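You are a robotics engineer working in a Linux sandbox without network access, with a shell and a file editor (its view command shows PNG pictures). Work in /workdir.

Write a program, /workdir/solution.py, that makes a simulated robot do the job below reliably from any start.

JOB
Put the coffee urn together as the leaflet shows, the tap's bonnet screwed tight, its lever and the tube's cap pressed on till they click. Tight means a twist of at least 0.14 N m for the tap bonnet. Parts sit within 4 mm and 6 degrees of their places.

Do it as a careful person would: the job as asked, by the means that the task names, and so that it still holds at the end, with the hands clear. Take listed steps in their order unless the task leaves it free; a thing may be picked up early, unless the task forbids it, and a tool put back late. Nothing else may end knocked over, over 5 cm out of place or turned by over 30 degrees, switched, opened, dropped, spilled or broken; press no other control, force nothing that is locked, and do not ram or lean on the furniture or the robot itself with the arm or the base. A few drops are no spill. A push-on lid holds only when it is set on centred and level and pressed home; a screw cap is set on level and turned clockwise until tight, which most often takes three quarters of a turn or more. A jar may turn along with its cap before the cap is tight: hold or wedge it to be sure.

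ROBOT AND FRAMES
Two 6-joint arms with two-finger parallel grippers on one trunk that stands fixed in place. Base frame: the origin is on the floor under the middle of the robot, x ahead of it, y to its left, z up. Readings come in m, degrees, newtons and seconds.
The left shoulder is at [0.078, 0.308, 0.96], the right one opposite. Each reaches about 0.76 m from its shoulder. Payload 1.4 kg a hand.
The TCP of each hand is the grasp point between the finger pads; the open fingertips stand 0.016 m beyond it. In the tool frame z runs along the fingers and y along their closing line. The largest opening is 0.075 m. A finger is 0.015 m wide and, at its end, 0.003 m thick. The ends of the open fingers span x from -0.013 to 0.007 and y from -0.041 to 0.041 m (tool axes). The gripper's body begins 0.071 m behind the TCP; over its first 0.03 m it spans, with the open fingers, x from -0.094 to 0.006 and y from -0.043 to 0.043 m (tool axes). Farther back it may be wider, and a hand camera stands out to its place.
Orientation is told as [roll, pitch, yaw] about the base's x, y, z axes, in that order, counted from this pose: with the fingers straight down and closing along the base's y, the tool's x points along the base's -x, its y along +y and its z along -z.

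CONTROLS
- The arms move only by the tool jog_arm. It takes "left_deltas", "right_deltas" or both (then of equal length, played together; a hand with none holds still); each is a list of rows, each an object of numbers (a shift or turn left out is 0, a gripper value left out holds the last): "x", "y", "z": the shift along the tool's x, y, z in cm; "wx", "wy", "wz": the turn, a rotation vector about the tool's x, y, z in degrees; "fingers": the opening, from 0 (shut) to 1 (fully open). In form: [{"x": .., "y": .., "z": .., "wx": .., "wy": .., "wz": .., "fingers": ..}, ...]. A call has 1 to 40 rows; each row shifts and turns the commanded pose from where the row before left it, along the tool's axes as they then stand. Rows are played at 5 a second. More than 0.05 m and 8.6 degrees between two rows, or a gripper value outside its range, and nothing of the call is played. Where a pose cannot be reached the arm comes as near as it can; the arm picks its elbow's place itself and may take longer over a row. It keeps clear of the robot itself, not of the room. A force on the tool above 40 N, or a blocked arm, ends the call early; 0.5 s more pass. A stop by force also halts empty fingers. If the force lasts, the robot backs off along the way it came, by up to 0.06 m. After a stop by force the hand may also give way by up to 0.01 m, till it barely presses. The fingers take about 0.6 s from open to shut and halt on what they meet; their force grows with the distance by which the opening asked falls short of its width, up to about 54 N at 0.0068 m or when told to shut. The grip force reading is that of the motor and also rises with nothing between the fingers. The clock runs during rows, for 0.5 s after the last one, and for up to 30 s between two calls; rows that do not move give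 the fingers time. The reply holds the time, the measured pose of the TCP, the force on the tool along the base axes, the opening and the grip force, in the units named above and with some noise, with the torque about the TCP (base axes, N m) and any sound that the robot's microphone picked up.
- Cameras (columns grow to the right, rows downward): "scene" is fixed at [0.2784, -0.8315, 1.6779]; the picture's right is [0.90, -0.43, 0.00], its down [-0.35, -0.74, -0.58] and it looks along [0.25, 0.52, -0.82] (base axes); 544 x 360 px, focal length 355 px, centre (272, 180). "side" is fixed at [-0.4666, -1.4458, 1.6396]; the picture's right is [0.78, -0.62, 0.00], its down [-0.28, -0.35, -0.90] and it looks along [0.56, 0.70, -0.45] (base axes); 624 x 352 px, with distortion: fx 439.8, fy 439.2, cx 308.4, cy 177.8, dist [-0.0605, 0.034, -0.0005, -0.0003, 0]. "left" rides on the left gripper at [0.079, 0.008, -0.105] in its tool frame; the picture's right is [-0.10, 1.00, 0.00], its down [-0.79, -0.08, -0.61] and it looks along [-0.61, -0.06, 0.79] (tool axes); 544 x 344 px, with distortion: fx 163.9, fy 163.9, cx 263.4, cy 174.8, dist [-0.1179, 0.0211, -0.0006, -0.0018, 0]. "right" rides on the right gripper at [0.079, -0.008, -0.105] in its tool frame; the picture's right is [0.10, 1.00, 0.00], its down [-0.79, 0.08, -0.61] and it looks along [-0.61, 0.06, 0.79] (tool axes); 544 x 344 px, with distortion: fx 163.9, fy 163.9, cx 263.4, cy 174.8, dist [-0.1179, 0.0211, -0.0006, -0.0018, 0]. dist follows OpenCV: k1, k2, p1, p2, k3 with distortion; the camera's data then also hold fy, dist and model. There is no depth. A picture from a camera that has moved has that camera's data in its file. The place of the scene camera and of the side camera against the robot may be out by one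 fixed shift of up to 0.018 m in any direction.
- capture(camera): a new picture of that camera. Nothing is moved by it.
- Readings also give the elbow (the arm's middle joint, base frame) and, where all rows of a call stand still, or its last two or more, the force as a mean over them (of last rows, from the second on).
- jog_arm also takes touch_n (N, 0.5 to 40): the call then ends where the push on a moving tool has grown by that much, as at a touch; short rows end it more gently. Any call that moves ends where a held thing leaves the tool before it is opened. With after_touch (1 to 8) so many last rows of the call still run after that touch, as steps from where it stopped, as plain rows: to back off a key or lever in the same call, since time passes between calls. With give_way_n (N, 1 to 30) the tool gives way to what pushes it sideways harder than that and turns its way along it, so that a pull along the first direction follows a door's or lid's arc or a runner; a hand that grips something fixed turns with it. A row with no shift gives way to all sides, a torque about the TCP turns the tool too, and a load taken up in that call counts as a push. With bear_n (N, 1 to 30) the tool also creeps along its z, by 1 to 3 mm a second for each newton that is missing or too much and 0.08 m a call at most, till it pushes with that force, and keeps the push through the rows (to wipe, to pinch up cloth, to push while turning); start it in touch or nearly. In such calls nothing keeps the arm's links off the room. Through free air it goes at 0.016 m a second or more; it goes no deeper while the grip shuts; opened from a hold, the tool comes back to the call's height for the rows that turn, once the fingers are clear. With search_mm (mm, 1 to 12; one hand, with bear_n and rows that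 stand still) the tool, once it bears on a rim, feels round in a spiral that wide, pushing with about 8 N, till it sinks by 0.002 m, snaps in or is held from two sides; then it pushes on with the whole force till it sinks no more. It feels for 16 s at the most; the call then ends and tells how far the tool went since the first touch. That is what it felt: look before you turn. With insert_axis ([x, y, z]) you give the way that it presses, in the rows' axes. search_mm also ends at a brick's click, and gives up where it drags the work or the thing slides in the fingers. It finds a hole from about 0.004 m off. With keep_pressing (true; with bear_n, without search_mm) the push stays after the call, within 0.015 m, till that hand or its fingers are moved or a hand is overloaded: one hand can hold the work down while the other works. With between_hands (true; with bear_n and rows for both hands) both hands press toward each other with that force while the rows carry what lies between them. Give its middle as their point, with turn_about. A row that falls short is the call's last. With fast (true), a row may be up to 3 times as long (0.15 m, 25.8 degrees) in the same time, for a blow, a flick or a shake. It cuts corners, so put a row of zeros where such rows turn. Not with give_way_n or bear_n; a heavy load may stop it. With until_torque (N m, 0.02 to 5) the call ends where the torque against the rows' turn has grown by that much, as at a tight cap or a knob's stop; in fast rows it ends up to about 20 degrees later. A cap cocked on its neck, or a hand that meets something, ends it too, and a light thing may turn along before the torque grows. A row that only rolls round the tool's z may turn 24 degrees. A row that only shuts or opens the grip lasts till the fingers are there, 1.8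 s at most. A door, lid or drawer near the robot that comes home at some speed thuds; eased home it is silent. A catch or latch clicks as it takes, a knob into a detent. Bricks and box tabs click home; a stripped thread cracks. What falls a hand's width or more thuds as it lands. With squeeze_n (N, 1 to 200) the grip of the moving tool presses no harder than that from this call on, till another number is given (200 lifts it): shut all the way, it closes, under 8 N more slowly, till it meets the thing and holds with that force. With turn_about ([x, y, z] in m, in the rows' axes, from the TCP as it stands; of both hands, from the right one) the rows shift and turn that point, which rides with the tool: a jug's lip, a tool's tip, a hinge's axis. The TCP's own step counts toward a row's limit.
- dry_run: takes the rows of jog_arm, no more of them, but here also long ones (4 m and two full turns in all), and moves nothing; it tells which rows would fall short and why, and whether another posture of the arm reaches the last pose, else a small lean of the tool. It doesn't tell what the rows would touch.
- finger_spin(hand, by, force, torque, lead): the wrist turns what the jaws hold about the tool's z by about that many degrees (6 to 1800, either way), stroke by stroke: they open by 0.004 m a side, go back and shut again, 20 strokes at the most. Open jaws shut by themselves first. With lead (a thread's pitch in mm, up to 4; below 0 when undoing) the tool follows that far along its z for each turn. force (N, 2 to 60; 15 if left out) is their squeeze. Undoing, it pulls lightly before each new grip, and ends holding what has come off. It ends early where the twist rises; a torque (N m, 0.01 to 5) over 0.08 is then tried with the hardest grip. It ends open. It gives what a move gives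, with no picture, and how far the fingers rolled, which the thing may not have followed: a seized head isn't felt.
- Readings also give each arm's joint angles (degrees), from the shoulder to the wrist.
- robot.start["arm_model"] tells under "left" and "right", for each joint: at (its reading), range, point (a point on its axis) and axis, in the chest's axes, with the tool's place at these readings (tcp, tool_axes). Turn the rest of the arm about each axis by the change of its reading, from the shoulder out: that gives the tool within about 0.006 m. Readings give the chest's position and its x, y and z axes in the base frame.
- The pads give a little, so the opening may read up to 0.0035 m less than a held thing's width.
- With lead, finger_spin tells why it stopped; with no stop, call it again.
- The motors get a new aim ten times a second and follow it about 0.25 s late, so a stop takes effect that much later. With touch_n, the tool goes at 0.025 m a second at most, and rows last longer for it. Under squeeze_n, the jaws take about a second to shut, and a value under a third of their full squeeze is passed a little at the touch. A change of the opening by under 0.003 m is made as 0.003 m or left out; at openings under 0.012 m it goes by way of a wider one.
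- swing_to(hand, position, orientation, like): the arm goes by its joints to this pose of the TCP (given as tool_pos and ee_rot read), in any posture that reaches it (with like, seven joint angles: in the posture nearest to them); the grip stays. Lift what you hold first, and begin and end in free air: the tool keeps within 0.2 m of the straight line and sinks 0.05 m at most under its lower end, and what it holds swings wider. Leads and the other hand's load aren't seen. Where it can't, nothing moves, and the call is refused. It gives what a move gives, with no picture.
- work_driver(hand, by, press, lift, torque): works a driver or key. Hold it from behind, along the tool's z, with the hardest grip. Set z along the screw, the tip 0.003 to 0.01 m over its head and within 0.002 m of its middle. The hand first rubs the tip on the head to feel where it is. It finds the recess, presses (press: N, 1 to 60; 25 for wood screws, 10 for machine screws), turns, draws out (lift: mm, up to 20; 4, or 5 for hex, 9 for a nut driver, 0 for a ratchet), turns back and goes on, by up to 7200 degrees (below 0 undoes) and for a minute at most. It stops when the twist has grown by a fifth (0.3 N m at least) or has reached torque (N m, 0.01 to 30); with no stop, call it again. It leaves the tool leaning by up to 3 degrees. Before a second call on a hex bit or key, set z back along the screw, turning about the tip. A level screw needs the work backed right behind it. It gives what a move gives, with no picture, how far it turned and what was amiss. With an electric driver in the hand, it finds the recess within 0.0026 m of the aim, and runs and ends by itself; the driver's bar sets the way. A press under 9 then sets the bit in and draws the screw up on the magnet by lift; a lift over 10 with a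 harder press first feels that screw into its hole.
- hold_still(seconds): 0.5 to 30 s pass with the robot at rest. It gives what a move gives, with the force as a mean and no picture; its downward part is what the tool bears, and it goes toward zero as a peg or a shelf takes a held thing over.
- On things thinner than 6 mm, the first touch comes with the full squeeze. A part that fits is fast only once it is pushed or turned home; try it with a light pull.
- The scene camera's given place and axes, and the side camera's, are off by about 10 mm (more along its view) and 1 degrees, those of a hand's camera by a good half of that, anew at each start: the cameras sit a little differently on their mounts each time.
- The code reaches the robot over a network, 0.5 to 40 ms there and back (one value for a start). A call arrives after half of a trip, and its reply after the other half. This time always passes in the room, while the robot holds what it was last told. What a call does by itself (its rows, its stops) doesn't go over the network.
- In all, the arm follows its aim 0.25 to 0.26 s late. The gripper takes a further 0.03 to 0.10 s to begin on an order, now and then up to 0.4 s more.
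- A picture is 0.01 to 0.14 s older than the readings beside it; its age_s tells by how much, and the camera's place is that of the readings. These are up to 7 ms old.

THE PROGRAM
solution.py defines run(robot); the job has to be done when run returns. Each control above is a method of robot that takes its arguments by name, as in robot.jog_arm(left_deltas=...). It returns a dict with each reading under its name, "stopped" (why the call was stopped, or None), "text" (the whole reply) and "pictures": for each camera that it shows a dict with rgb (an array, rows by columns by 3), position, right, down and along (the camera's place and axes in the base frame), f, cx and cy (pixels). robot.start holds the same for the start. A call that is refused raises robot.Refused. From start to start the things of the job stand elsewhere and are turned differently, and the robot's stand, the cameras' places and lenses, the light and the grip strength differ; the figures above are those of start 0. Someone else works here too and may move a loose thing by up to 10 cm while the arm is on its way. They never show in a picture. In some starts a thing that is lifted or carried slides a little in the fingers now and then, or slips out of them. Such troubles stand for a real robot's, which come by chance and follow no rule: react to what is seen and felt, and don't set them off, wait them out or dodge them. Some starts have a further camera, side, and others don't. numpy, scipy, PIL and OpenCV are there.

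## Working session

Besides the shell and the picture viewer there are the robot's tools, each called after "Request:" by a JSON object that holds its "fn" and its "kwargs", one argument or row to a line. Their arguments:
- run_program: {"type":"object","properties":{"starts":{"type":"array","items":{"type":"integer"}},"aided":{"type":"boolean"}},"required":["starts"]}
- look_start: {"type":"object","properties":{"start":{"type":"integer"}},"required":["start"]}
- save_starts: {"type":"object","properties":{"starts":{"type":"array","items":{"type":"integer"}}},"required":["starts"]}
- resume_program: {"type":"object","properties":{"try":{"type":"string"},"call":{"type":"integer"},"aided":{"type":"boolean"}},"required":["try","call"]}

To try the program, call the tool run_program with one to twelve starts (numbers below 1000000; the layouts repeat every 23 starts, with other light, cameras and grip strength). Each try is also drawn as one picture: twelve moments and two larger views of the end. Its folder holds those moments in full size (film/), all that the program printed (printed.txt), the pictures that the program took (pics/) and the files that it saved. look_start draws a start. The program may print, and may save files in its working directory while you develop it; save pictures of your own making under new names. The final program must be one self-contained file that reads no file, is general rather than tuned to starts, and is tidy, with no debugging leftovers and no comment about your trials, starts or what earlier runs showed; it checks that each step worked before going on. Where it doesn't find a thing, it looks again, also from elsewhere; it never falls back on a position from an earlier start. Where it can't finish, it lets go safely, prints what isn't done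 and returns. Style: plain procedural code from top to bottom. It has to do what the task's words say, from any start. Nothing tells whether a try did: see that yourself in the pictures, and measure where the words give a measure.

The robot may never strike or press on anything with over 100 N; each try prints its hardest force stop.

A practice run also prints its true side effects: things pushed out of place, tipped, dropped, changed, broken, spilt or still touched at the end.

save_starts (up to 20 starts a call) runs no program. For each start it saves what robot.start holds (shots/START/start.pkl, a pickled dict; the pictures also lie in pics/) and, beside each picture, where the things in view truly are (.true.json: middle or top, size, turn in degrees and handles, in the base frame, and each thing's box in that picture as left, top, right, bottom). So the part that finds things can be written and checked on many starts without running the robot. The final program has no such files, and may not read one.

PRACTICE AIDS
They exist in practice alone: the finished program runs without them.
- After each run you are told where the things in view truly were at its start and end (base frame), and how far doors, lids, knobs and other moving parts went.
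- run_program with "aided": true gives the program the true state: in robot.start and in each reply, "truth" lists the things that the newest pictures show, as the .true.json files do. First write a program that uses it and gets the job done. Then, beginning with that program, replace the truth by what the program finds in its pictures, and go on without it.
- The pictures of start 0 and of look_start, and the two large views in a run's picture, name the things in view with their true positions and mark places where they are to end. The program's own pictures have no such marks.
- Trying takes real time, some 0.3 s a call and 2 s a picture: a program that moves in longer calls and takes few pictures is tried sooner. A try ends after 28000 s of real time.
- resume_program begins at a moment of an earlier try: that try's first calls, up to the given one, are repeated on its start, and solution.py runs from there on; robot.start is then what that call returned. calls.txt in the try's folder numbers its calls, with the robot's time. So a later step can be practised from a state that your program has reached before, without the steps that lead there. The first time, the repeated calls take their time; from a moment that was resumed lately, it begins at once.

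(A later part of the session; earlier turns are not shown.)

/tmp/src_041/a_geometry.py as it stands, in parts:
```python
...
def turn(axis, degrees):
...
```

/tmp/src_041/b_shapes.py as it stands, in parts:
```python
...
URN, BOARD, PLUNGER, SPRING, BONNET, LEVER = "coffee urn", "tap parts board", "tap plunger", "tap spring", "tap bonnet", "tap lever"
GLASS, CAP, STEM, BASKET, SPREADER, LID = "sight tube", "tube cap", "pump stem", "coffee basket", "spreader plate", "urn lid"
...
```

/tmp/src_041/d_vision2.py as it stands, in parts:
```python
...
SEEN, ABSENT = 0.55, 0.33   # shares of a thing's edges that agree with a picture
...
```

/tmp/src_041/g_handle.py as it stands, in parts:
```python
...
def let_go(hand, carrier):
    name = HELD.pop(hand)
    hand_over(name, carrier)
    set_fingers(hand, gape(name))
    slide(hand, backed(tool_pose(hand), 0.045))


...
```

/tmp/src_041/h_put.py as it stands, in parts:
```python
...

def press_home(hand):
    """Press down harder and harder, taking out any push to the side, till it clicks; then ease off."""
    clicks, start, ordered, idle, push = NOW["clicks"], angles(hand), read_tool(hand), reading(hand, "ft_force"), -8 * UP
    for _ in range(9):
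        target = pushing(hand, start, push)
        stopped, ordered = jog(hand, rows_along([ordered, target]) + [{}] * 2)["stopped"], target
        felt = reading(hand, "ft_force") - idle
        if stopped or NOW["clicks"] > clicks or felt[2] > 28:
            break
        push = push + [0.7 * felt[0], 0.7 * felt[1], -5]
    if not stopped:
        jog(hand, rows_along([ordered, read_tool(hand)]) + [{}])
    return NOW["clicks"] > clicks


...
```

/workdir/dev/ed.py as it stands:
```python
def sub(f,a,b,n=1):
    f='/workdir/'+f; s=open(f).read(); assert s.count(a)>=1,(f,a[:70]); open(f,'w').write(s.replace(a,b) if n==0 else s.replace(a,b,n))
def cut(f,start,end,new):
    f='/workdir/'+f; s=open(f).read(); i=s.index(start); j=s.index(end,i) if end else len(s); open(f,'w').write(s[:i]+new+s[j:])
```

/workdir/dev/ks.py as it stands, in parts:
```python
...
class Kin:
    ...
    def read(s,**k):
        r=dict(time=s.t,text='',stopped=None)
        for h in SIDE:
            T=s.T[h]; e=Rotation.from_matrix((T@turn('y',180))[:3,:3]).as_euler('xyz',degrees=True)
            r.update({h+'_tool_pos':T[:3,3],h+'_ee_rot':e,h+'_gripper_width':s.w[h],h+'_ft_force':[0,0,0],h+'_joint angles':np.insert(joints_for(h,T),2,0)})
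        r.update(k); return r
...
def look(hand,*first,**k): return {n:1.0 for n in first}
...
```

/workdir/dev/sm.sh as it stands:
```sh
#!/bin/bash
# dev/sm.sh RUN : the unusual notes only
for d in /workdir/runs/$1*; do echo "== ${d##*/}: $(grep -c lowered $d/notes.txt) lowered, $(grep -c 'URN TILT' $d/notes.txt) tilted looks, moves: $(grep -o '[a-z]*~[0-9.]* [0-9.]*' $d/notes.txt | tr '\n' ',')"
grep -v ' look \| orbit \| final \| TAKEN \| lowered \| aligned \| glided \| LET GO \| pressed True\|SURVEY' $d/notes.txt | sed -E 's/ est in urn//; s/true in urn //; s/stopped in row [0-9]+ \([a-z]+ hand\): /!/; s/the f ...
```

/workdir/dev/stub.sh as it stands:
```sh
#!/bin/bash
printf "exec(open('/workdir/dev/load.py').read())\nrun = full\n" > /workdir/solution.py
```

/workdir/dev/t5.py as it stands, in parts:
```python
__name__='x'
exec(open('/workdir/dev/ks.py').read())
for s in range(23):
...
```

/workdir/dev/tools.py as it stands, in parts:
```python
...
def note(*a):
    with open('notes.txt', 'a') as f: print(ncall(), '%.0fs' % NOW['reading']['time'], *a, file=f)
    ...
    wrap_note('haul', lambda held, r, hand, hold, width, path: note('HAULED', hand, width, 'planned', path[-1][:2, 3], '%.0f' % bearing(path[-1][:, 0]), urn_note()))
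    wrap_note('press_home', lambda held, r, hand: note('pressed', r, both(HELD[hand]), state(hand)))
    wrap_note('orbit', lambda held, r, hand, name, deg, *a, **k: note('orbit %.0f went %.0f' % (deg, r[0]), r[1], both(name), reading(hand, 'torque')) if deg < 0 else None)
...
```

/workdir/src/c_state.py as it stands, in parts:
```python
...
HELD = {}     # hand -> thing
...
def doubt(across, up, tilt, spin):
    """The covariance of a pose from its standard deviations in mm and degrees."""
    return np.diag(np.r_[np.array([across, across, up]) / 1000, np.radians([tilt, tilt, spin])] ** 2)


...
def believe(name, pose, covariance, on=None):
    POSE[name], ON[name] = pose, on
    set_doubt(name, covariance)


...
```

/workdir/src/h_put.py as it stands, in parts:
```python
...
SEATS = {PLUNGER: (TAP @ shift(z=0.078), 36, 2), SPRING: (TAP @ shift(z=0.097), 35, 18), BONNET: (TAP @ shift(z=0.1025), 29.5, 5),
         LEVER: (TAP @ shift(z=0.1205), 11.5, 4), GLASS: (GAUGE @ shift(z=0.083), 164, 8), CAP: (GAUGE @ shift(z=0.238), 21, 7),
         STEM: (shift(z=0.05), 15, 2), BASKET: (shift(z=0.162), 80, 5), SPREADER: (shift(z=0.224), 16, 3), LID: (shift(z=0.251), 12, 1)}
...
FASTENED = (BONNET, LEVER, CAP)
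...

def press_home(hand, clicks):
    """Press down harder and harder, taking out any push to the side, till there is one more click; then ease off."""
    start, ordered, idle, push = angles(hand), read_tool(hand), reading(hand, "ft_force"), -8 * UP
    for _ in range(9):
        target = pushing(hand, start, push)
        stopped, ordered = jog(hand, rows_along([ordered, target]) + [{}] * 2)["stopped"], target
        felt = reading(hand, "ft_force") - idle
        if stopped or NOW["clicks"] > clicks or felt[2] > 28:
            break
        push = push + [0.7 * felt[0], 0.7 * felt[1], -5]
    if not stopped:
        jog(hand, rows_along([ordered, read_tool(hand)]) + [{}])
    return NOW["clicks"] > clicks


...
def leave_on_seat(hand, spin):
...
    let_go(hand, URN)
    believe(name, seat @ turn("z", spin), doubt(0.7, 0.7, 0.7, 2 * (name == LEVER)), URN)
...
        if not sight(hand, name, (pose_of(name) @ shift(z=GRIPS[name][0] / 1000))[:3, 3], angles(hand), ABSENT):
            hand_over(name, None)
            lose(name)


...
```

View /workdir/pics/a.png

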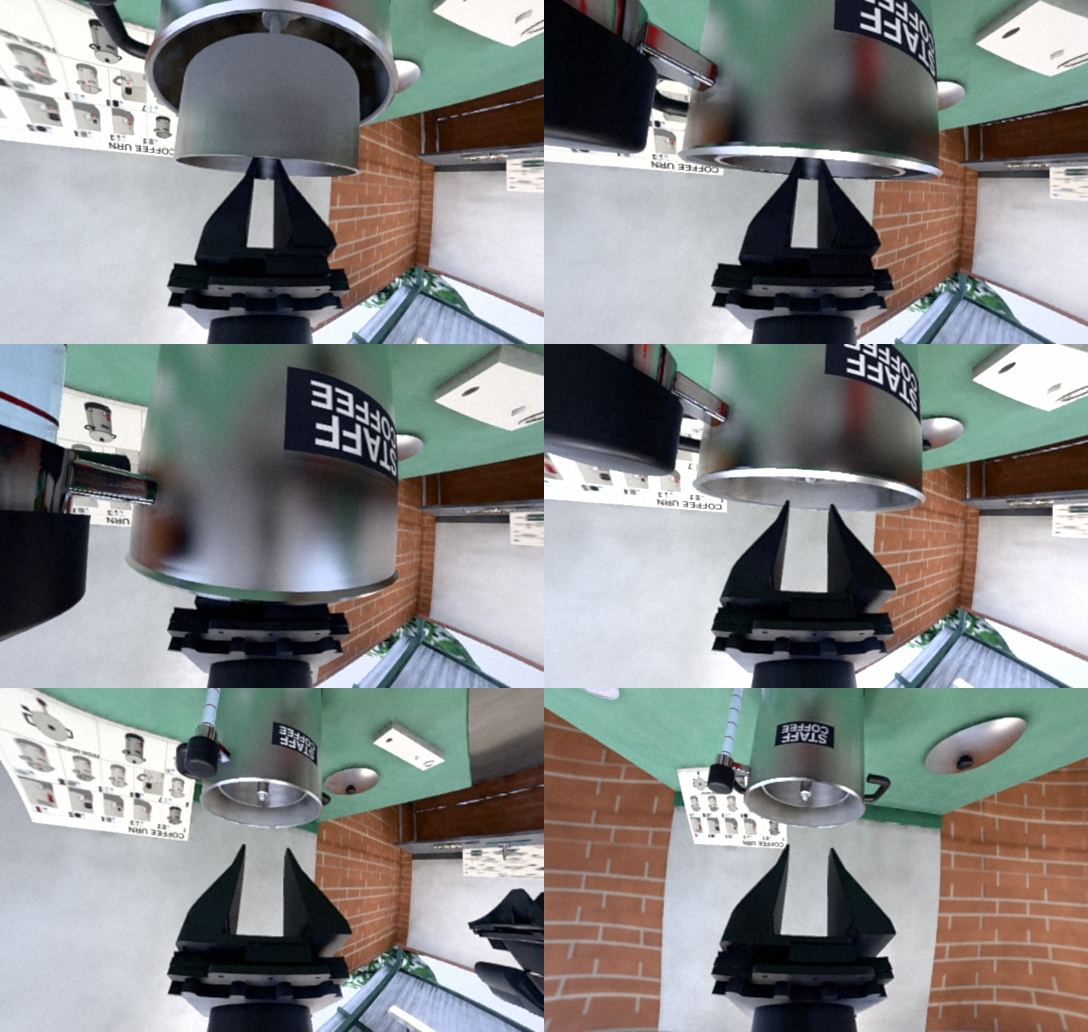

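```bash
cd /workdir; cat > /tmp/e2.py <<'EOF'
exec(open('/workdir/dev/ed.py').read())
sub('src/h_put.py','''    """Let go of the part, and see that it stays."""
    name, (seat, mouth, _) = HELD[hand], SEATS[HELD[hand]]
    let_go(hand, URN)
    believe(name, seat @ turn("z", spin), doubt(0.7, 0.7, 0.7, 2 * (name == LEVER)), URN)
    if look(hand, URN, name)[name] < ABSENT and name not in FASTENED + (SPRING,):
''','''    """Let go of the part. If it is loose and shows from outside, see that it stays."""
    name = HELD[hand]
    let_go(hand, URN)
    believe(name, SEATS[name][0] @ turn("z", spin), doubt(0.7, 0.7, 0.7, 2 * (name == LEVER)), URN)
    if look(hand, URN, name)[name] < ABSENT and name in (PLUNGER, GLASS, LID):
''')
sub('dev/ks.py','def press_home(hand)','def press_home(hand, clicks)')
EOF
python3 /tmp/e2.py; dev/stub.sh
```

```text
(no output)
```

Request:
{"fn": "run_program", "kwargs": {
  "starts": [6,7,22,4,8,10,11,12],
  "aided": true
}}

```text
start 6: the program crashed; ended at 488 s after 323 calls; force stops 0; side effects: urn lever is still touched; picture: runs/043_start6/film.png
truly, at the start (base frame, m): coffee urn middle [0.701, -0.04, 0.87], turned -166.0 degrees; tap plunger middle [0.44, 0.278, 0.789], turned -99.0 degrees; tap spring middle [0.432, 0.223, 0.77], turned -99.0 degrees; sight tube middle [0.414, 0.11, 0.831], turned -99.0 degrees; pump stem middle [0.447, -0.232, 0.835], turned -171.0 degrees; coffee basket middle [0.626, -0.325, 0.775], turned -179.0 degrees; spreader plate middle [0.467, -0.529, 0.748], turned 26.0 degrees; urn lid middle [0.666, 0.293, 0.764], turned -86.0 degrees; tap bonnet middle [0.475, -0.133, 0.749], turned -70.0 degrees; tap lever middle [0.423, 0.166, 0.788], turned -99.0 degrees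; tube cap middle [0.418, -0.043, 0.752], turned 118.0 degrees; tap parts board middle [0.427, 0.194, 0.756], turned -99.0 degrees
truly, at the end (base frame, m): coffee urn middle [0.566, -0.11, 0.87], turned -149.0 degrees; tap plunger middle [0.504, -0.004, 0.845], turned -113.0 degrees; sight tube middle [0.414, 0.11, 0.831], turned -99.0 degrees; pump stem middle [0.447, -0.232, 0.835], turned -171.0 degrees; coffee basket middle [0.626, -0.325, 0.775], turned -179.0 degrees; spreader plate middle [0.467, -0.529, 0.748], turned 26.0 degrees; urn lid middle [0.666, 0.293, 0.764], turned -86.0 degrees; tap bonnet middle [0.504, -0.004, 0.851], turned -83.0 degrees; tap lever middle [0.504, -0.001, 0.887], turned -151.0 degrees; tube cap middle [0.418, -0.043, 0.752], turned 118.0 degrees; tap parts board middle [0.427, 0.194, 0.756], turned -99.0 degrees
Traceback (most recent call last):
  File "/workdir/dev/tools.py", line 196, in full
    try: _run(robot)
         ~~~~^^^^^^^
  File "/workdir/src/j_main.py", line 70, in run
    NOW["setbacks"] = 0 if attempt(next_step) else NOW["setbacks"] + 1
                           ~~~~~~~^^^^^^^^^^^
  File "/workdir/dev/tools.py", line 145, in attempt
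    try: step(*arguments)
         ~~~~^^^^^^^^^^^^
  File "/workdir/src/j_main.py", line 49, in next_step
    if not put_in(ON[name]):
           ~~~~~~^^^^^^^^^^
  File "/workdir/dev/tools.py", line 136, in g
    held = dict(HELD); r = f(*a, **k); after(held, r, *a, **k); return r
                           ~^^^^^^^^^
  File "/workdir/src/h_put.py", line 151, in put_in
    done = screw_tight(hand, spin) if name == BONNET else press_home(hand, clicks)
                                                          ~~~~~~~~~~^^^^^^^^^^^^^^
  File "/workdir/dev/tools.py", line 136, in g
    held = dict(HELD); r = f(*a, **k); after(held, r, *a, **k); return r
                                       ~~~~~^^^^^^^^^^^^^^^^^^
TypeError: <lambda>() takes 3 positional arguments but 4 were given

start 7: the program crashed; ended at 408 s after 245 calls; force stops 0; side effects: urn lever is still touched; picture: runs/043_start7/film.png
truly, at the start (base frame, m): coffee urn middle [0.607, 0.006, 0.87], turned -87.0 degrees; tap plunger middle [0.405, 0.434, 0.789], turned -73.0 degrees; tap spring middle [0.421, 0.381, 0.77], turned -73.0 degrees; sight tube middle [0.454, 0.271, 0.831], turned -73.0 degrees; pump stem middle [0.516, -0.211, 0.835], turned 54.0 degrees; coffee basket middle [0.701, -0.264, 0.775], turned 140.0 degrees; spreader plate middle [0.556, -0.468, 0.748], turned 170.0 degrees; urn lid middle [0.63, 0.411, 0.764], turned -125.0 degrees; tap bonnet middle [0.534, 0.202, 0.749], turned 54.0 degrees; tap lever middle [0.438, 0.326, 0.788], turned -73.0 degrees; tube cap middle [0.399, 0.066, 0.752], turned -163.0 degrees; tap parts board middle [0.43, 0.352, 0.756], turned -73.0 degrees
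truly, at the end (base frame, m): coffee urn middle [0.499, 0.001, 0.87], turned -70.0 degrees; tap plunger middle [0.383, -0.04, 0.845], turned -151.0 degrees; sight tube middle [0.455, 0.271, 0.831], turned -73.0 degrees; pump stem middle [0.516, -0.211, 0.835], turned 54.0 degrees; coffee basket middle [0.701, -0.264, 0.775], turned 140.0 degrees; spreader plate middle [0.556, -0.468, 0.748], turned 170.0 degrees; urn lid middle [0.63, 0.411, 0.764], turned -125.0 degrees; tap bonnet middle [0.384, -0.04, 0.851], turned 0.0 degrees; tap lever middle [0.381, -0.039, 0.887], turned -66.0 degrees; tube cap middle [0.399, 0.066, 0.752], turned -163.0 degrees; tap parts board middle [0.43, 0.352, 0.756], turned -73.0 degrees
Traceback (most recent call last):
  File "/workdir/dev/tools.py", line 196, in full
    try: _run(robot)
         ~~~~^^^^^^^
  File "/workdir/src/j_main.py", line 70, in run
    NOW["setbacks"] = 0 if attempt(next_step) else NOW["setbacks"] + 1
                           ~~~~~~~^^^^^^^^^^^
  File "/workdir/dev/tools.py", line 145, in attempt
    try: step(*arguments)
         ~~~~^^^^^^^^^^^^
  File "/workdir/src/j_main.py", line 49, in next_step
    if not put_in(ON[name]):
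           ~~~~~~^^^^^^^^^^
  File "/workdir/dev/tools.py", line 136, in g
    held = dict(HELD); r = f(*a, **k); after(held, r, *a, **k); return r
                           ~^^^^^^^^^
  File "/workdir/src/h_put.py", line 151, in put_in
    done = screw_tight(hand, spin) if name == BONNET else press_home(hand, clicks)
                                                          ~~~~~~~~~~^^^^^^^^^^^^^^
  File "/workdir/dev/tools.py", line 136, in g
    held = dict(HELD); r = f(*a, **k); after(held, r, *a, **k); return r
                                       ~~~~~^^^^^^^^^^^^^^^^^^
TypeError: <lambda>() takes 3 positional arguments but 4 were given

start 22: the program crashed; ended at 374 s after 238 calls; force stops 0; side effects: urn lever is still touched; picture: runs/043_start22/film.png
truly, at the start (base frame, m): coffee urn middle [0.608, -0.077, 0.87], turned -82.0 degrees; tap plunger middle [0.428, 0.298, 0.789], turned -102.0 degrees; tap spring middle [0.416, 0.244, 0.77], turned -102.0 degrees; sight tube middle [0.393, 0.132, 0.831], turned -102.0 degrees; pump stem middle [0.324, -0.366, 0.835], turned 87.0 degrees; coffee basket middle [0.597, -0.332, 0.775], turned 2.0 degrees; spreader plate middle [0.465, -0.603, 0.748], turned 36.0 degrees; urn lid middle [0.798, 0.216, 0.764], turned -21.0 degrees; tap bonnet middle [0.373, -0.237, 0.749], turned 171.0 degrees; tap lever middle [0.404, 0.187, 0.788], turned -102.0 degrees; tube cap middle [0.479, -0.316, 0.752], turned 73.0 degrees; tap parts board middle [0.41, 0.215, 0.756], turned -102.0 degrees
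truly, at the end (base frame, m): coffee urn middle [0.515, -0.053, 0.87], turned -103.0 degrees; tap plunger middle [0.396, -0.025, 0.845], turned -142.0 degrees; tap spring middle [0.395, -0.025, 0.844], turned -78.0 degrees; sight tube middle [0.393, 0.132, 0.831], turned -102.0 degrees; pump stem middle [0.324, -0.366, 0.835], turned 87.0 degrees; coffee basket middle [0.597, -0.332, 0.775], turned 2.0 degrees; spreader plate middle [0.465, -0.603, 0.748], turned 36.0 degrees; urn lid middle [0.798, 0.216, 0.764], turned -21.0 degrees; tap bonnet middle [0.396, -0.025, 0.851], turned -161.0 degrees; tap lever middle [0.397, -0.028, 0.887], turned -97.0 degrees; tube cap middle [0.479, -0.316, 0.752], turned 73.0 degrees; tap parts board middle [0.41, 0.215, 0.756], turned -102.0 degrees
Traceback (most recent call last):
  File "/workdir/dev/tools.py", line 196, in full
    try: _run(robot)
         ~~~~^^^^^^^
  File "/workdir/src/j_main.py", line 70, in run
    NOW["setbacks"] = 0 if attempt(next_step) else NOW["setbacks"] + 1
                           ~~~~~~~^^^^^^^^^^^
  File "/workdir/dev/tools.py", line 145, in attempt
    try: step(*arguments)
         ~~~~^^^^^^^^^^^^
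  File "/workdir/src/j_main.py", line 49, in next_step
    if not put_in(ON[name]):
           ~~~~~~^^^^^^^^^^
  File "/workdir/dev/tools.py", line 136, in g
    held = dict(HELD); r = f(*a, **k); after(held, r, *a, **k); return r
                           ~^^^^^^^^^
  File "/workdir/src/h_put.py", line 151, in put_in
    done = screw_tight(hand, spin) if name == BONNET else press_home(hand, clicks)
                                                          ~~~~~~~~~~^^^^^^^^^^^^^^
  File "/workdir/dev/tools.py", line 136, in g
    held = dict(HELD); r = f(*a, **k); after(held, r, *a, **k); return r
                                       ~~~~~^^^^^^^^^^^^^^^^^^
TypeError: <lambda>() takes 3 positional arguments but 4 were given

start 4: the program crashed; ended at 739 s after 494 calls; force stops 0; side effects: urn lever is still touched; picture: runs/043_start4/film.png
truly, at the start (base frame, m): coffee urn middle [0.637, 0.149, 0.87], turned 96.0 degrees; tap plunger middle [0.397, 0.396, 0.789], turned -85.0 degrees; tap spring middle [0.401, 0.341, 0.77], turned -85.0 degrees; sight tube middle [0.411, 0.227, 0.831], turned -85.0 degrees; pump stem middle [0.427, -0.193, 0.835], turned -180.0 degrees; coffee basket middle [0.612, -0.1, 0.775], turned -98.0 degrees; spreader plate middle [0.588, -0.328, 0.748], turned 59.0 degrees; urn lid middle [0.604, 0.41, 0.764], turned -91.0 degrees; tap bonnet middle [0.425, 0.537, 0.749], turned -2.0 degrees; tap lever middle [0.406, 0.284, 0.788], turned -85.0 degrees; tube cap middle [0.475, -0.051, 0.752], turned 126.0 degrees; tap parts board middle [0.404, 0.312, 0.756], turned -85.0 degrees
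truly, at the end (base frame, m): coffee urn middle [0.507, 0.104, 0.87], turned 179.0 degrees; tap plunger middle [0.508, 0.227, 0.845], turned 177.0 degrees; sight tube middle [0.411, 0.227, 0.831], turned -85.0 degrees; pump stem middle [0.558, -0.212, 0.835], turned 171.0 degrees; coffee basket middle [0.66, -0.152, 0.775], turned -109.0 degrees; spreader plate middle [0.588, -0.328, 0.748], turned 59.0 degrees; urn lid middle [0.604, 0.41, 0.764], turned -91.0 degrees; tap bonnet middle [0.508, 0.226, 0.851], turned -94.0 degrees; tap lever middle [0.485, 0.222, 0.885], turned 0.0 degrees; tube cap middle [0.502, -0.234, 0.752], turned 106.0 degrees; tap parts board middle [0.404, 0.312, 0.756], turned -85.0 degrees
Setback: the coffee urn is not where it was
Setback: the coffee urn is not where it was
Setback: the coffee urn is not where it was
Traceback (most recent call last):
  File "/workdir/dev/tools.py", line 196, in full
    try: _run(robot)
         ~~~~^^^^^^^
  File "/workdir/src/j_main.py", line 70, in run
    NOW["setbacks"] = 0 if attempt(next_step) else NOW["setbacks"] + 1
                           ~~~~~~~^^^^^^^^^^^
  File "/workdir/dev/tools.py", line 145, in attempt
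    try: step(*arguments)
         ~~~~^^^^^^^^^^^^
  File "/workdir/src/j_main.py", line 49, in next_step
    if not put_in(ON[name]):
           ~~~~~~^^^^^^^^^^
  File "/workdir/dev/tools.py", line 136, in g
    held = dict(HELD); r = f(*a, **k); after(held, r, *a, **k); return r
                           ~^^^^^^^^^
  File "/workdir/src/h_put.py", line 151, in put_in
    done = screw_tight(hand, spin) if name == BONNET else press_home(hand, clicks)
                                                          ~~~~~~~~~~^^^^^^^^^^^^^^
  File "/workdir/dev/tools.py", line 136, in g
    held = dict(HELD); r = f(*a, **k); after(held, r, *a, **k); return r
                                       ~~~~~^^^^^^^^^^^^^^^^^^
TypeError: <lambda>() takes 3 positional arguments but 4 were given

start 8: the program crashed; ended at 359 s after 219 calls; force stops 0; side effects: urn lever is still touched; picture: runs/043_start8/film.png
truly, at the start (base frame, m): coffee urn middle [0.627, 0.124, 0.87], turned -177.0 degrees; tap plunger middle [0.36, 0.349, 0.789], turned -96.0 degrees; tap spring middle [0.354, 0.295, 0.77], turned -96.0 degrees; sight tube middle [0.341, 0.18, 0.831], turned -96.0 degrees; pump stem middle [0.487, -0.181, 0.835], turned 147.0 degrees; coffee basket middle [0.655, -0.182, 0.775], turned 114.0 degrees; spreader plate middle [0.461, -0.361, 0.748], turned 154.0 degrees; urn lid middle [0.606, 0.44, 0.764], turned 52.0 degrees; tap bonnet middle [0.43, 0.358, 0.749], turned 92.0 degrees; tap lever middle [0.348, 0.237, 0.788], turned -96.0 degrees; tube cap middle [0.404, 0.088, 0.752], turned -82.0 degrees; tap parts board middle [0.351, 0.265, 0.756], turned -96.0 degrees
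truly, at the end (base frame, m): coffee urn middle [0.501, 0.076, 0.87], turned -136.0 degrees; tap plunger middle [0.416, 0.164, 0.845], turned -147.0 degrees; sight tube middle [0.341, 0.18, 0.831], turned -96.0 degrees; pump stem middle [0.487, -0.181, 0.835], turned 147.0 degrees; coffee basket middle [0.655, -0.182, 0.775], turned 114.0 degrees; spreader plate middle [0.461, -0.361, 0.748], turned 154.0 degrees; urn lid middle [0.606, 0.44, 0.764], turned 52.0 degrees; tap bonnet middle [0.416, 0.164, 0.851], turned 48.0 degrees; tap lever middle [0.399, 0.148, 0.885], turned 43.0 degrees; tube cap middle [0.404, 0.088, 0.752], turned -82.0 degrees; tap parts board middle [0.351, 0.265, 0.756], turned -96.0 degrees
Traceback (most recent call last):
  File "/workdir/dev/tools.py", line 196, in full
    try: _run(robot)
         ~~~~^^^^^^^
  File "/workdir/src/j_main.py", line 70, in run
    NOW["setbacks"] = 0 if attempt(next_step) else NOW["setbacks"] + 1
                           ~~~~~~~^^^^^^^^^^^
  File "/workdir/dev/tools.py", line 145, in attempt
    try: step(*arguments)
         ~~~~^^^^^^^^^^^^
  File "/workdir/src/j_main.py", line 49, in next_step
    if not put_in(ON[name]):
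           ~~~~~~^^^^^^^^^^
  File "/workdir/dev/tools.py", line 136, in g
    held = dict(HELD); r = f(*a, **k); after(held, r, *a, **k); return r
                           ~^^^^^^^^^
  File "/workdir/src/h_put.py", line 151, in put_in
    done = screw_tight(hand, spin) if name == BONNET else press_home(hand, clicks)
                                                          ~~~~~~~~~~^^^^^^^^^^^^^^
  File "/workdir/dev/tools.py", line 136, in g
    held = dict(HELD); r = f(*a, **k); after(held, r, *a, **k); return r
                                       ~~~~~^^^^^^^^^^^^^^^^^^
TypeError: <lambda>() takes 3 positional arguments but 4 were given

start 10: the program crashed; ended at 415 s after 277 calls; force stops 0; side effects: urn lever is still touched; picture: runs/043_start10/film.png
truly, at the start (base frame, m): coffee urn middle [0.662, -0.1, 0.87], turned -94.0 degrees; tap plunger middle [0.461, 0.192, 0.789], turned -90.0 degrees; tap spring middle [0.461, 0.137, 0.77], turned -90.0 degrees; sight tube middle [0.462, 0.022, 0.831], turned -90.0 degrees; pump stem middle [0.394, -0.271, 0.835], turned 127.0 degrees; coffee basket middle [0.571, -0.327, 0.775], turned 2.0 degrees; spreader plate middle [0.496, -0.535, 0.748], turned 176.0 degrees; urn lid middle [0.723, 0.232, 0.764], turned -112.0 degrees; tap bonnet middle [0.492, 0.301, 0.749], turned -42.0 degrees; tap lever middle [0.462, 0.079, 0.788], turned -90.0 degrees; tube cap middle [0.41, -0.129, 0.752], turned -64.0 degrees; tap parts board middle [0.462, 0.107, 0.756], turned -90.0 degrees
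truly, at the end (base frame, m): coffee urn middle [0.577, -0.08, 0.87], turned -101.0 degrees; tap plunger middle [0.457, -0.056, 0.845], turned -100.0 degrees; tap spring middle [0.457, -0.055, 0.844], turned -67.0 degrees; sight tube middle [0.47, 0.029, 0.831], turned -90.0 degrees; pump stem middle [0.394, -0.271, 0.835], turned 127.0 degrees; coffee basket middle [0.571, -0.327, 0.775], turned 2.0 degrees; spreader plate middle [0.496, -0.535, 0.748], turned 176.0 degrees; urn lid middle [0.723, 0.232, 0.764], turned -112.0 degrees; tap bonnet middle [0.457, -0.056, 0.851], turned -54.0 degrees; tap lever middle [0.457, -0.056, 0.887], turned -102.0 degrees; tube cap middle [0.41, -0.129, 0.752], turned -64.0 degrees; tap parts board middle [0.462, 0.107, 0.756], turned -90.0 degrees
Traceback (most recent call last):
  File "/workdir/dev/tools.py", line 196, in full
    try: _run(robot)
         ~~~~^^^^^^^
  File "/workdir/src/j_main.py", line 70, in run
    NOW["setbacks"] = 0 if attempt(next_step) else NOW["setbacks"] + 1
                           ~~~~~~~^^^^^^^^^^^
  File "/workdir/dev/tools.py", line 145, in attempt
    try: step(*arguments)
         ~~~~^^^^^^^^^^^^
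  File "/workdir/src/j_main.py", line 49, in next_step
    if not put_in(ON[name]):
           ~~~~~~^^^^^^^^^^
  File "/workdir/dev/tools.py", line 136, in g
    held = dict(HELD); r = f(*a, **k); after(held, r, *a, **k); return r
                           ~^^^^^^^^^
  File "/workdir/src/h_put.py", line 151, in put_in
    done = screw_tight(hand, spin) if name == BONNET else press_home(hand, clicks)
                                                          ~~~~~~~~~~^^^^^^^^^^^^^^
  File "/workdir/dev/tools.py", line 136, in g
    held = dict(HELD); r = f(*a, **k); after(held, r, *a, **k); return r
                                       ~~~~~^^^^^^^^^^^^^^^^^^
TypeError: <lambda>() takes 3 positional arguments but 4 were given

start 11: the program crashed; ended at 464 s after 285 calls; force stops 0; side effects: urn lever is still touched; picture: runs/043_start11/film.png
truly, at the start (base frame, m): coffee urn middle [0.664, -0.117, 0.87], turned -91.0 degrees; tap plunger middle [0.408, 0.284, 0.789], turned -55.0 degrees; tap spring middle [0.439, 0.239, 0.77], turned -55.0 degrees; sight tube middle [0.505, 0.145, 0.831], turned -55.0 degrees; pump stem middle [0.433, -0.268, 0.835], turned 22.0 degrees; coffee basket middle [0.676, -0.358, 0.775], turned -76.0 degrees; spreader plate middle [0.53, -0.596, 0.748], turned -168.0 degrees; urn lid middle [0.782, 0.186, 0.764], turned 118.0 degrees; tap bonnet middle [0.457, -0.077, 0.749], turned -73.0 degrees; tap lever middle [0.473, 0.191, 0.788], turned -55.0 degrees; tube cap middle [0.525, -0.451, 0.752], turned 10.0 degrees; tap parts board middle [0.456, 0.214, 0.756], turned -55.0 degrees
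truly, at the end (base frame, m): coffee urn middle [0.504, -0.059, 0.87], turned -108.0 degrees; tap plunger middle [0.387, -0.022, 0.845], turned -91.0 degrees; sight tube middle [0.505, 0.144, 0.831], turned -55.0 degrees; pump stem middle [0.433, -0.268, 0.835], turned 22.0 degrees; coffee basket middle [0.676, -0.358, 0.775], turned -76.0 degrees; spreader plate middle [0.53, -0.596, 0.748], turned -168.0 degrees; urn lid middle [0.782, 0.186, 0.764], turned 118.0 degrees; tap bonnet middle [0.387, -0.022, 0.851], turned -58.0 degrees; tap lever middle [0.386, -0.023, 0.887], turned -101.0 degrees; tube cap middle [0.525, -0.451, 0.752], turned 10.0 degrees; tap parts board middle [0.456, 0.214, 0.756], turned -55.0 degrees
Traceback (most recent call last):
  File "/workdir/dev/tools.py", line 196, in full
    try: _run(robot)
         ~~~~^^^^^^^
  File "/workdir/src/j_main.py", line 70, in run
    NOW["setbacks"] = 0 if attempt(next_step) else NOW["setbacks"] + 1
                           ~~~~~~~^^^^^^^^^^^
  File "/workdir/dev/tools.py", line 145, in attempt
    try: step(*arguments)
         ~~~~^^^^^^^^^^^^
  File "/workdir/src/j_main.py", line 49, in next_step
    if not put_in(ON[name]):
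           ~~~~~~^^^^^^^^^^
  File "/workdir/dev/tools.py", line 136, in g
    held = dict(HELD); r = f(*a, **k); after(held, r, *a, **k); return r
                           ~^^^^^^^^^
  File "/workdir/src/h_put.py", line 151, in put_in
    done = screw_tight(hand, spin) if name == BONNET else press_home(hand, clicks)
                                                          ~~~~~~~~~~^^^^^^^^^^^^^^
  File "/workdir/dev/tools.py", line 136, in g
    held = dict(HELD); r = f(*a, **k); after(held, r, *a, **k); return r
                                       ~~~~~^^^^^^^^^^^^^^^^^^
TypeError: <lambda>() takes 3 positional arguments but 4 were given

start 12: the program crashed; ended at 659 s after 436 calls; force stops 0; side effects: urn lever is still touched; picture: runs/043_start12/film.png
truly, at the start (base frame, m): coffee urn middle [0.709, 0.136, 0.87], turned -48.0 degrees; tap plunger middle [0.445, 0.34, 0.789], turned -82.0 degrees; tap spring middle [0.453, 0.285, 0.77], turned -82.0 degrees; sight tube middle [0.468, 0.171, 0.831], turned -82.0 degrees; pump stem middle [0.481, -0.019, 0.835], turned -73.0 degrees; coffee basket middle [0.694, -0.201, 0.775], turned -100.0 degrees; spreader plate middle [0.516, -0.3, 0.748], turned -161.0 degrees; urn lid middle [0.715, 0.538, 0.764], turned -178.0 degrees; tap bonnet middle [0.484, 0.498, 0.749], turned 107.0 degrees; tap lever middle [0.46, 0.228, 0.788], turned -82.0 degrees; tube cap middle [0.463, -0.148, 0.752], turned -161.0 degrees; tap parts board middle [0.456, 0.255, 0.756], turned -82.0 degrees
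truly, at the end (base frame, m): coffee urn middle [0.51, -0.023, 0.87], turned -93.0 degrees; tap plunger middle [0.387, -0.017, 0.845], turned -119.0 degrees; tap spring middle [0.386, -0.016, 0.844], turned -105.0 degrees; sight tube middle [0.468, 0.171, 0.831], turned -82.0 degrees; pump stem middle [0.659, -0.384, 0.835], turned -120.0 degrees; coffee basket middle [0.694, -0.201, 0.775], turned -100.0 degrees; spreader plate middle [0.516, -0.3, 0.748], turned -161.0 degrees; urn lid middle [0.715, 0.538, 0.764], turned -178.0 degrees; tap bonnet middle [0.387, -0.016, 0.851], turned 42.0 degrees; tap lever middle [0.387, -0.017, 0.887], turned -93.0 degrees; tube cap middle [0.463, -0.148, 0.752], turned -161.0 degrees; tap parts board middle [0.456, 0.255, 0.756], turned -82.0 degrees
Setback: the tap lever did not go in
Traceback (most recent call last):
  File "/workdir/dev/tools.py", line 196, in full
    try: _run(robot)
         ~~~~^^^^^^^
  File "/workdir/src/j_main.py", line 70, in run
    NOW["setbacks"] = 0 if attempt(next_step) else NOW["setbacks"] + 1
                           ~~~~~~~^^^^^^^^^^^
  File "/workdir/dev/tools.py", line 145, in attempt
    try: step(*arguments)
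         ~~~~^^^^^^^^^^^^
  File "/workdir/src/j_main.py", line 49, in next_step
    if not put_in(ON[name]):
           ~~~~~~^^^^^^^^^^
  File "/workdir/dev/tools.py", line 136, in g
    held = dict(HELD); r = f(*a, **k); after(held, r, *a, **k); return r
                           ~^^^^^^^^^
  File "/workdir/src/h_put.py", line 151, in put_in
    done = screw_tight(hand, spin) if name == BONNET else press_home(hand, clicks)
                                                          ~~~~~~~~~~^^^^^^^^^^^^^^
  File "/workdir/dev/tools.py", line 136, in g
    held = dict(HELD); r = f(*a, **k); after(held, r, *a, **k); return r
                                       ~~~~~^^^^^^^^^^^^^^^^^^
TypeError: <lambda>() takes 3 positional arguments but 4 were given
```

```bash
cd /workdir; cat > /tmp/e3.py <<'EOF'
exec(open('/workdir/dev/ed.py').read())
sub('dev/tools.py',"lambda held, r, hand: note('pressed'","lambda held, r, hand, *a: note('pressed'")
sub('dev/tools.py',"""        held = dict(HELD); r = f(*a, **k); after(held, r, *a, **k); return r
""","""        held = dict(HELD); r = f(*a, **k)
        try: after(held, r, *a, **k)
        except Exception as e: note('NOTE FAILED', fname, repr(e))
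        return r
""")
EOF
python3 /tmp/e3.py; W=200 dev/sm.sh 043 | grep -v END; for s in 4 8; do echo; tail -n 32 runs/043_start$s/notes.txt | grep -v final | cut -c1-220; done
```

```text
== 043_start10: 5 lowered, 0 tilted looks, moves: urn~0.74 0.79,urn~0.73 0.80,urn~0.81 0.85,urn~0.77 0.86,urn~0.88 0.93,urn~0.75 0.90,
59 116s FIND urn [0.610 -0.073] -> (([0.613, -0.088, 0.739]), 170) true (([0.619, -0.089, 0.74 ]), 170, 0)
59 116s HAULED left 0.030 planned [0.605 -0.086] 174 urn est [0.613 -0.088] 170 true [0.619 -0.089] 170 tilt 0
== 043_start11: 5 lowered, 0 tilted looks, moves: bonnet~0.23 0.96,lever~0.55 0.78,
75 144s FIND urn [0.572 -0.107] -> (([0.626, -0.101, 0.739]), 173) true (([0.632, -0.099, 0.74 ]), 173, 0)
75 144s HAULED left 0.030 planned [0.523 -0.081] 164 urn est [0.626 -0.101] 173 true [0.632 -0.099] 173 tilt 0
112 204s FIND urn [0.535 -0.069] -> (([0.539, -0.071 , 0.74 ]), 164) true (([0.545, -0.068, 0.74 ]), 164, 0)
112 204s HAULED left 0.030 planned [0.530 -0.072] 163 urn est [0.539 -0.071 ] 164 true [0.545 -0.068] 164 tilt 0
== 043_start12: 10 lowered, 0 tilted looks, moves: plunger~0.75 0.89,urn~0.76 0.84,lever~0.64 0.86,lever~0.62 0.70,lever~0.64 1.00,lever~0.58 0.64,lever~0.56 0.94,lever~0.58 0.94,lever~0.59 0.83,lever~0.65 0.78,urn~0.82 0.88,urn~0.64 0.84,
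75 142s FIND urn [0.635 0.107] -> (([0.663, 0.127, 0.739]), -157) true (([0.664, 0.124, 0.74 ]), -157, 0)
75 142s HAULED left 0.030 planned [0.644 0.122] -164 urn est [0.663 0.127] -157 true [0.664 0.124] -157 tilt 0
113 202s FIND urn [0.634 0.025] -> (([0.69 , 0.023, 0.739]), 152) true (([0.689, 0.021, 0.74 ]), 152, 0)
113 202s HAULED right 0.012 planned [0.642 0.017] 171 urn est [0.69 0.023] 152 true [0.689 0.021] 152 tilt 0
150 260s FIND urn [0.559 -0.004] -> (([0.569, -0.008, 0.739]), -174) true (([0.569, -0.011, 0.74 ]), -174, 0)
150 260s HAULED left 0.030 planned [0.554 -0.003] -169 urn est [0.569 -0.008] -174 true [0.569 -0.011] -174 tilt 0
186 319s FIND urn [0.551 -0.012] -> (([0.552, -0.023, 0.739]), 177) true (([0.551, -0.026, 0.74 ]), 177, 0)
186 319s HAULED left 0.030 planned [0.540 -0.009] -177 urn est [0.552 -0.023] 177 true [0.551 -0.026] 177 tilt 0
402 618s TROUBLE the lever did not go in [] ['F [0.8, 0.8, -1.0] w 35.0 ', 'F [0.2, -1.1, 0.1] w 13.9 '] []
== 043_start22: 5 lowered, 0 tilted looks, moves: lever~0.48 0.61,lever~0.62 0.83,
58 116s FIND urn [0.541 -0.054] -> (([0.569, -0.060, 0.739]), 167) true (([0.555, -0.062, 0.74 ]), 167, 0)
58 116s HAULED left 0.030 planned [0.549 -0.049] 169 urn est [0.569 -0.060] 167 true [0.555 -0.062] 167 tilt 0
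== 043_start4: 9 lowered, 0 tilted looks, moves: urn~0.53 0.62,urn~0.77 0.83,urn~0.76 0.86,lever~0.79 0.92,urn~0.67 0.83,
79 131s TROUBLE the urn is not where it was ['bring_urn_near', 'haul', 'approach', 'expect', 'lose'] ['F [-0.8, -0.2, -0.8] w 13.4 ', 'F [1.3, 0.5, -0.7] w 28.8 '] [('urn', [0.637, 0.149, 0.87], 0, 96
100 162s FIND urn [0.596 0.137 ] -> (([0.597, 0.137, 0.739]), 5) true (([0.595, 0.144, 0.74 ]), 6, 0)
105 178s TROUBLE the urn is not where it was ['bring_urn_near', 'haul', 'approach', 'expect', 'lose'] ['F [0.4, 0.1, 1.0] w 13.4 ', 'F [0.7, 0.9, 1.3] w 27.8 '] [('urn', [0.637, 0.149, 0.87], 0, 96.0)
126 207s FIND urn [0.597 0.137] -> (([0.597, 0.137, 0.739]), 5) true (([0.595, 0.144, 0.74 ]), 6, 0)
163 265s FIND urn [0.578 0.143] -> (([0.569, 0.141, 0.739]), 24) true (([0.566, 0.148 , 0.74 ]), 24, 0)
163 265s HAULED left 0.012 planned [0.576 0.140] 26 urn est [0.569 0.141] 24 true [0.566 0.148 ] 24 tilt 0
168 278s TROUBLE the urn is not where it was ['bring_urn_near', 'haul', 'approach', 'expect', 'lose'] ['F [-0.4, -0.4, -0.9] w 14.1 ', 'F [-2.6, -1.3, -1.5] w 28.2 '] [('urn', [0.605, 0.165, 0.87], 0,
189 308s FIND urn [0.569 0.141] -> (([0.569, 0.141, 0.739]), 23) true (([0.566, 0.148 , 0.74 ]), 24, 0)
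245 387s FIND urn [0.580 0.036] -> (([0.593, 0.043, 0.739]), 22) true (([0.591, 0.050, 0.74 ]), 23, 0)
245 387s HAULED right 0.012 planned [0.587 0.035] 26 urn est [0.593 0.043] 22 true [0.591 0.050] 23 tilt 0
285 448s FIND urn [0.507 0.030] -> (([0.508, 0.054, 0.739]), 89) true (([0.506, 0.061, 0.74 ]), 89, 0)
285 448s HAULED left 0.012 planned [0.508 0.034] 82 urn est [0.508 0.054] 89 true [0.506 0.061] 89 tilt 0
361 543s FIND basket [0.659 -0.160] -> None true (([0.66 , -0.152, 0.74 ]), -109, 0)
== 043_start6: 6 lowered, 0 tilted looks, moves: bonnet~0.96 1.00,urn~0.77 0.78,bonnet~0.69 0.90,bonnet~0.81 0.96,urn~0.82 0.84,bonnet~0.84 0.96,bonnet~0.44 0.80,lever~0.67 0.83,urn~0.86 0.89,
77 139s FIND urn [0.615 -0.103] -> (([0.614, -0.105, 0.739]), 92) true (([0.611, -0.106, 0.74 ]), 92, 0)
77 139s HAULED right 0.012 planned [0.607 -0.093] 95 urn est [0.614 -0.105] 92 true [0.611 -0.106] 92 tilt 0
115 198s FIND urn [0.587 -0.134] -> (([0.593, -0.143, 0.739]), 121) true (([0.589, -0.144, 0.74 ]), 121, 0)
115 198s HAULED right 0.012 planned [0.594 -0.139] 123 urn est [0.593 -0.143] 121 true [0.589 -0.144] 121 tilt 0
== 043_start7: 4 lowered, 0 tilted looks, moves: urn~0.74 0.86,lever~0.50 0.79,
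76 143s FIND urn [0.540 -0.007] -> (([0.541, 0.017, 0.74 ]), -159) true (([0.539, 0.014, 0.74 ]), -160, 0)
76 143s HAULED right 0.030 planned [0.537 -0.007] -170 urn est [0.541 0.017] -159 true [0.539 0.014] -160 tilt 0
== 043_start8: 4 lowered, 0 tilted looks, moves: urn~0.65 0.88,lever~0.73 0.81,lever~0.77 0.88,urn~0.71 0.81,urn~0.74 0.86,
59 118s FIND urn [0.538 0.008] -> (([0.517, 0.045, 0.739]), 134) true (([0.530, 0.044, 0.74 ]), 134, 0)
59 118s HAULED right 0.012 planned [0.533 0.02 ] 120 urn est [0.517 0.045] 134 true [0.530 0.044] 134 tilt 0

462 710s look left urn 0.78/299/2 board 1.00/20/1 lever 0.62/61/1 tube 0.81/63/1 bonnet 0.85/34/0 stem 0.82/11/1 plate 0.96/26/0 lid 0.98/105/0 | held err [-6.1  6.2  1.7] tilt est 0.3 true 1
464 712s look left lever 0.84/58/1 urn 0.77/95/5 tube 0.89/38/5 bonnet 0.75/61/1 lid 0.96/113/0 | held err [-6.   6.   0.7] tilt est 0.6 true 1
465 714s glided 0.2 0.1 -0.5
466 714s look left lever 0.86/58/0 urn 0.81/84/2 tube 0.89/37/3 bonnet 0.80/66/1 lid 0.96/114/0 | held err [-6.4  6.1  1.6] tilt est 0.5 true 1
467 715s glided 0.1 -1.4 -1.2
468 715s look left lever 0.88/59/0 urn~0.67 0.83/84/1 tube 0.67/45/10 bonnet 0.77/61/0 lid 0.96/104/2 | held err [-5.8  6.6  0.9] tilt est 0.1 true 1
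469 716s glided 1.1 -0.1 1.9
470 717s glided -1.0 0.8 -1.0
470 717s aligned tap lever up 13 est -1.3 0.5 true -3.3 -1.5 tilt 2 pitch 29
472 719s lowered left 4.2 tap lever est in urn [166.1  -4.  128.8] tilt 1.0 | true in urn [163.9  -0.9] z [129. 182.] tilt 1 yaw -179 F [-1.4, 0.2, 0.1] w 19.8 stopped in row 3 (left hand): the force on the too 
473 719s look left lever 0.86/57/0 urn 0.82/88/1 tube 0.60/47/0 bonnet 0.67/58/1 lid 0.99/96/0 | held err [-5.8  6.   1.2] tilt est 0.7 true 1
475 721s look left lever 0.86/56/0 urn 0.82/82/2 tube 1.00/26/2 bonnet 0.79/66/0 lid 0.96/114/0 | held err [-5.8  5.8  0.5] tilt est 0.6 true 1
476 722s glided -0.7 0.2 0.1
477 722s look left lever 0.93/56/0 urn 0.83/88/1 tube 0.67/49/0 bonnet 0.76/66/0 lid 0.95/109/1 | held err [-6.4  6.   1.1] tilt est 0.4 true 1
478 724s glided -0.2 -0.6 1.5
479 724s look left lever 0.89/56/0 urn 0.78/87/1 tube 0.57/51/2 bonnet 0.75/64/1 lid 0.96/104/1 | held err [-6.2  6.5  1.3] tilt est 0.2 true 1
480 725s glided 0.1 -0.1 0.3
481 726s glided 0.1 0.1 -1.1
481 726s aligned tap lever up 13 est -1.8 -0.0 true -4.4 -2.3 tilt 1 pitch 30
483 728s lowered left 5.7 tap lever est in urn [164.9   0.2 130.3] tilt 0.7 | true in urn [161.8   4.1] z [132. 184.] tilt 1 yaw -180 F [0.1, 0.0, 1.0] w 19.8 stopped in row 3 (left hand): the force on the too 
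484 728s look left lever 0.91/58/0 urn 0.88/91/6 tube 0.76/79/1 bonnet 0.68/56/0 lid 0.97/93/1 | held err [-6.6  5.8  1.3] tilt est 0.4 true 1
494 739s END ['tap lever', 'sight tube', 'tube cap', 'pump stem', 'coffee basket', 'spreader plate', 'urn lid'] real 1594

173 299s orbit -170 went -153 stopped in row 21 (left hand): the torque grew by the amount asked; the commanded pose is now the measured one tap bonnet est in urn [162.3   1.1 102.7] tilt 0.6 | true in urn [164.2   0. ] 
178 308s orbit -170 went -2 stopped in row 2 (left hand): the torque grew by the amount asked; the commanded pose is now the measured one tap bonnet est in urn [162.3  -0.8 101.9] tilt 0.8 | true in urn [164.2   0. ] z [
180 311s LET GO tap bonnet est in urn [162.3  -0.8 101.9] tilt 0.8 | true in urn [164.2   0. ] z [102. 120.] tilt 0 yaw -176
181 311s look left urn 0.74/94/4 bonnet 0.74/62/0 board 1.00/95/3 !lever 0.00/10/0 !tube 0.53/242/0 cap 0.91/34/1 lid 0.97/64/1 
184 316s look left urn 0.83/201/1 board 1.00/76/0 lever 0.96/24/0 tube 0.97/59/0 !bonnet 0.40/25/0 cap 0.92/12/0 stem 0.83/64/0 plate 1.00/45/1 lid 1.00/86/0 
185 316s look right urn 0.82/251/0 board 1.00/40/1 lever 0.92/12/0 tube 0.94/34/0 bonnet 0.67/18/0 cap 1.00/14/0 stem 0.85/91/0 basket 0.80/55/0 plate 0.99/71/0 lid 0.94/33/0 
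189 324s look left lever 0.83/42/0 urn 0.82/147/4 board 1.00/72/0 !tube 0.43/175/0 !bonnet 0.29/34/1 cap 1.00/19/0 
191 326s look left lever 0.89/66/0 urn 0.82/141/1 board 1.00/73/1 !tube 0.35/116/0 bonnet 0.89/9/1 cap 0.93/14/0 
196 331s look left lever 0.78/63/1 urn 0.77/134/1 board 1.00/56/0 !tube 0.40/55/0 bonnet 0.65/17/0 cap 0.72/29/0 | held err [11.8 -0.3 -0.9] tilt est 0.1 true 0
196 331s TAKEN left pitch 30 tap lever est in urn [264.2  -1.9  56.1] tilt 0.1 | true in urn [263.9  -1.8] z [ 55. 107.] tilt 0 yaw 40 F [-0.5, -0.2, -0.9] w 19.8  
198 338s look left urn 0.78/259/3 board 1.00/81/0 lever~0.73 0.81/64/0{fw 0.6 up -1.0 sw 0.2} tube 0.99/77/0 bonnet 0.79/34/0 cap 1.00/24/0 stem 0.93/43/1 basket 0.74/50/0 lid 0.99/80/0 | held err [12.  -0.8  0.7] tilt e
200 341s look left lever 0.80/64/1 urn 0.74/91/2 board 1.00/67/1 !tube 0.41/253/0 bonnet 0.79/63/0 cap 1.00/16/0 lid 0.98/49/1 | held err [11.2 -2.   0. ] tilt est 0.1 true 0
201 342s glided -1.1 -0.9 -0.7
202 342s look left lever~0.77 0.88/64/1{fw 1.5 up -0.8 sw -0.2} urn~0.71 0.81/89/1 board 0.96/70/1 !tube 0.45/258/3 bonnet 0.78/64/0 cap 0.90/21/9 lid 0.96/45/0 | held err [10.4 -1.7  0.5] tilt est 0.2 true 0
203 343s glided 1.2 0.4 -0.3
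204 343s look left lever 0.98/64/1 urn 0.84/86/2 board 0.99/73/1 !tube 0.50/265/1 bonnet 0.69/65/0 cap 0.91/23/2 lid 0.95/44/0 | held err [10.7 -2.9  1.1] tilt est 0.6 true 0
205 345s glided 0.4 -0.1 -0.3
206 346s glided 0.0 0.3 0.6
206 346s aligned tap lever up 15 est -0.4 0.3 true -4.2 -0.1 tilt 1 pitch 30
208 348s lowered left 5.9 tap lever est in urn [165.   -0.9 130.4] tilt 0.3 | true in urn [163.4   5. ] z [132. 184.] tilt 0 yaw 179 F [-1.3, 1.1, 0.0] w 19.8 stopped in row 2 (left hand): the force on the too 
209 348s look left lever 0.97/64/0 urn~0.74 0.86/86/0 board 1.00/75/1 !tube 0.55/277/1 bonnet 0.66/56/1 cap 0.89/28/5 lid 0.97/39/0 | held err [ 9.7 -3.5  1.8] tilt est 0.2 true 0
219 359s END ['tap lever', 'sight tube', 'tube cap', 'pump stem', 'coffee basket', 'spreader plate', 'urn lid'] real 828
```

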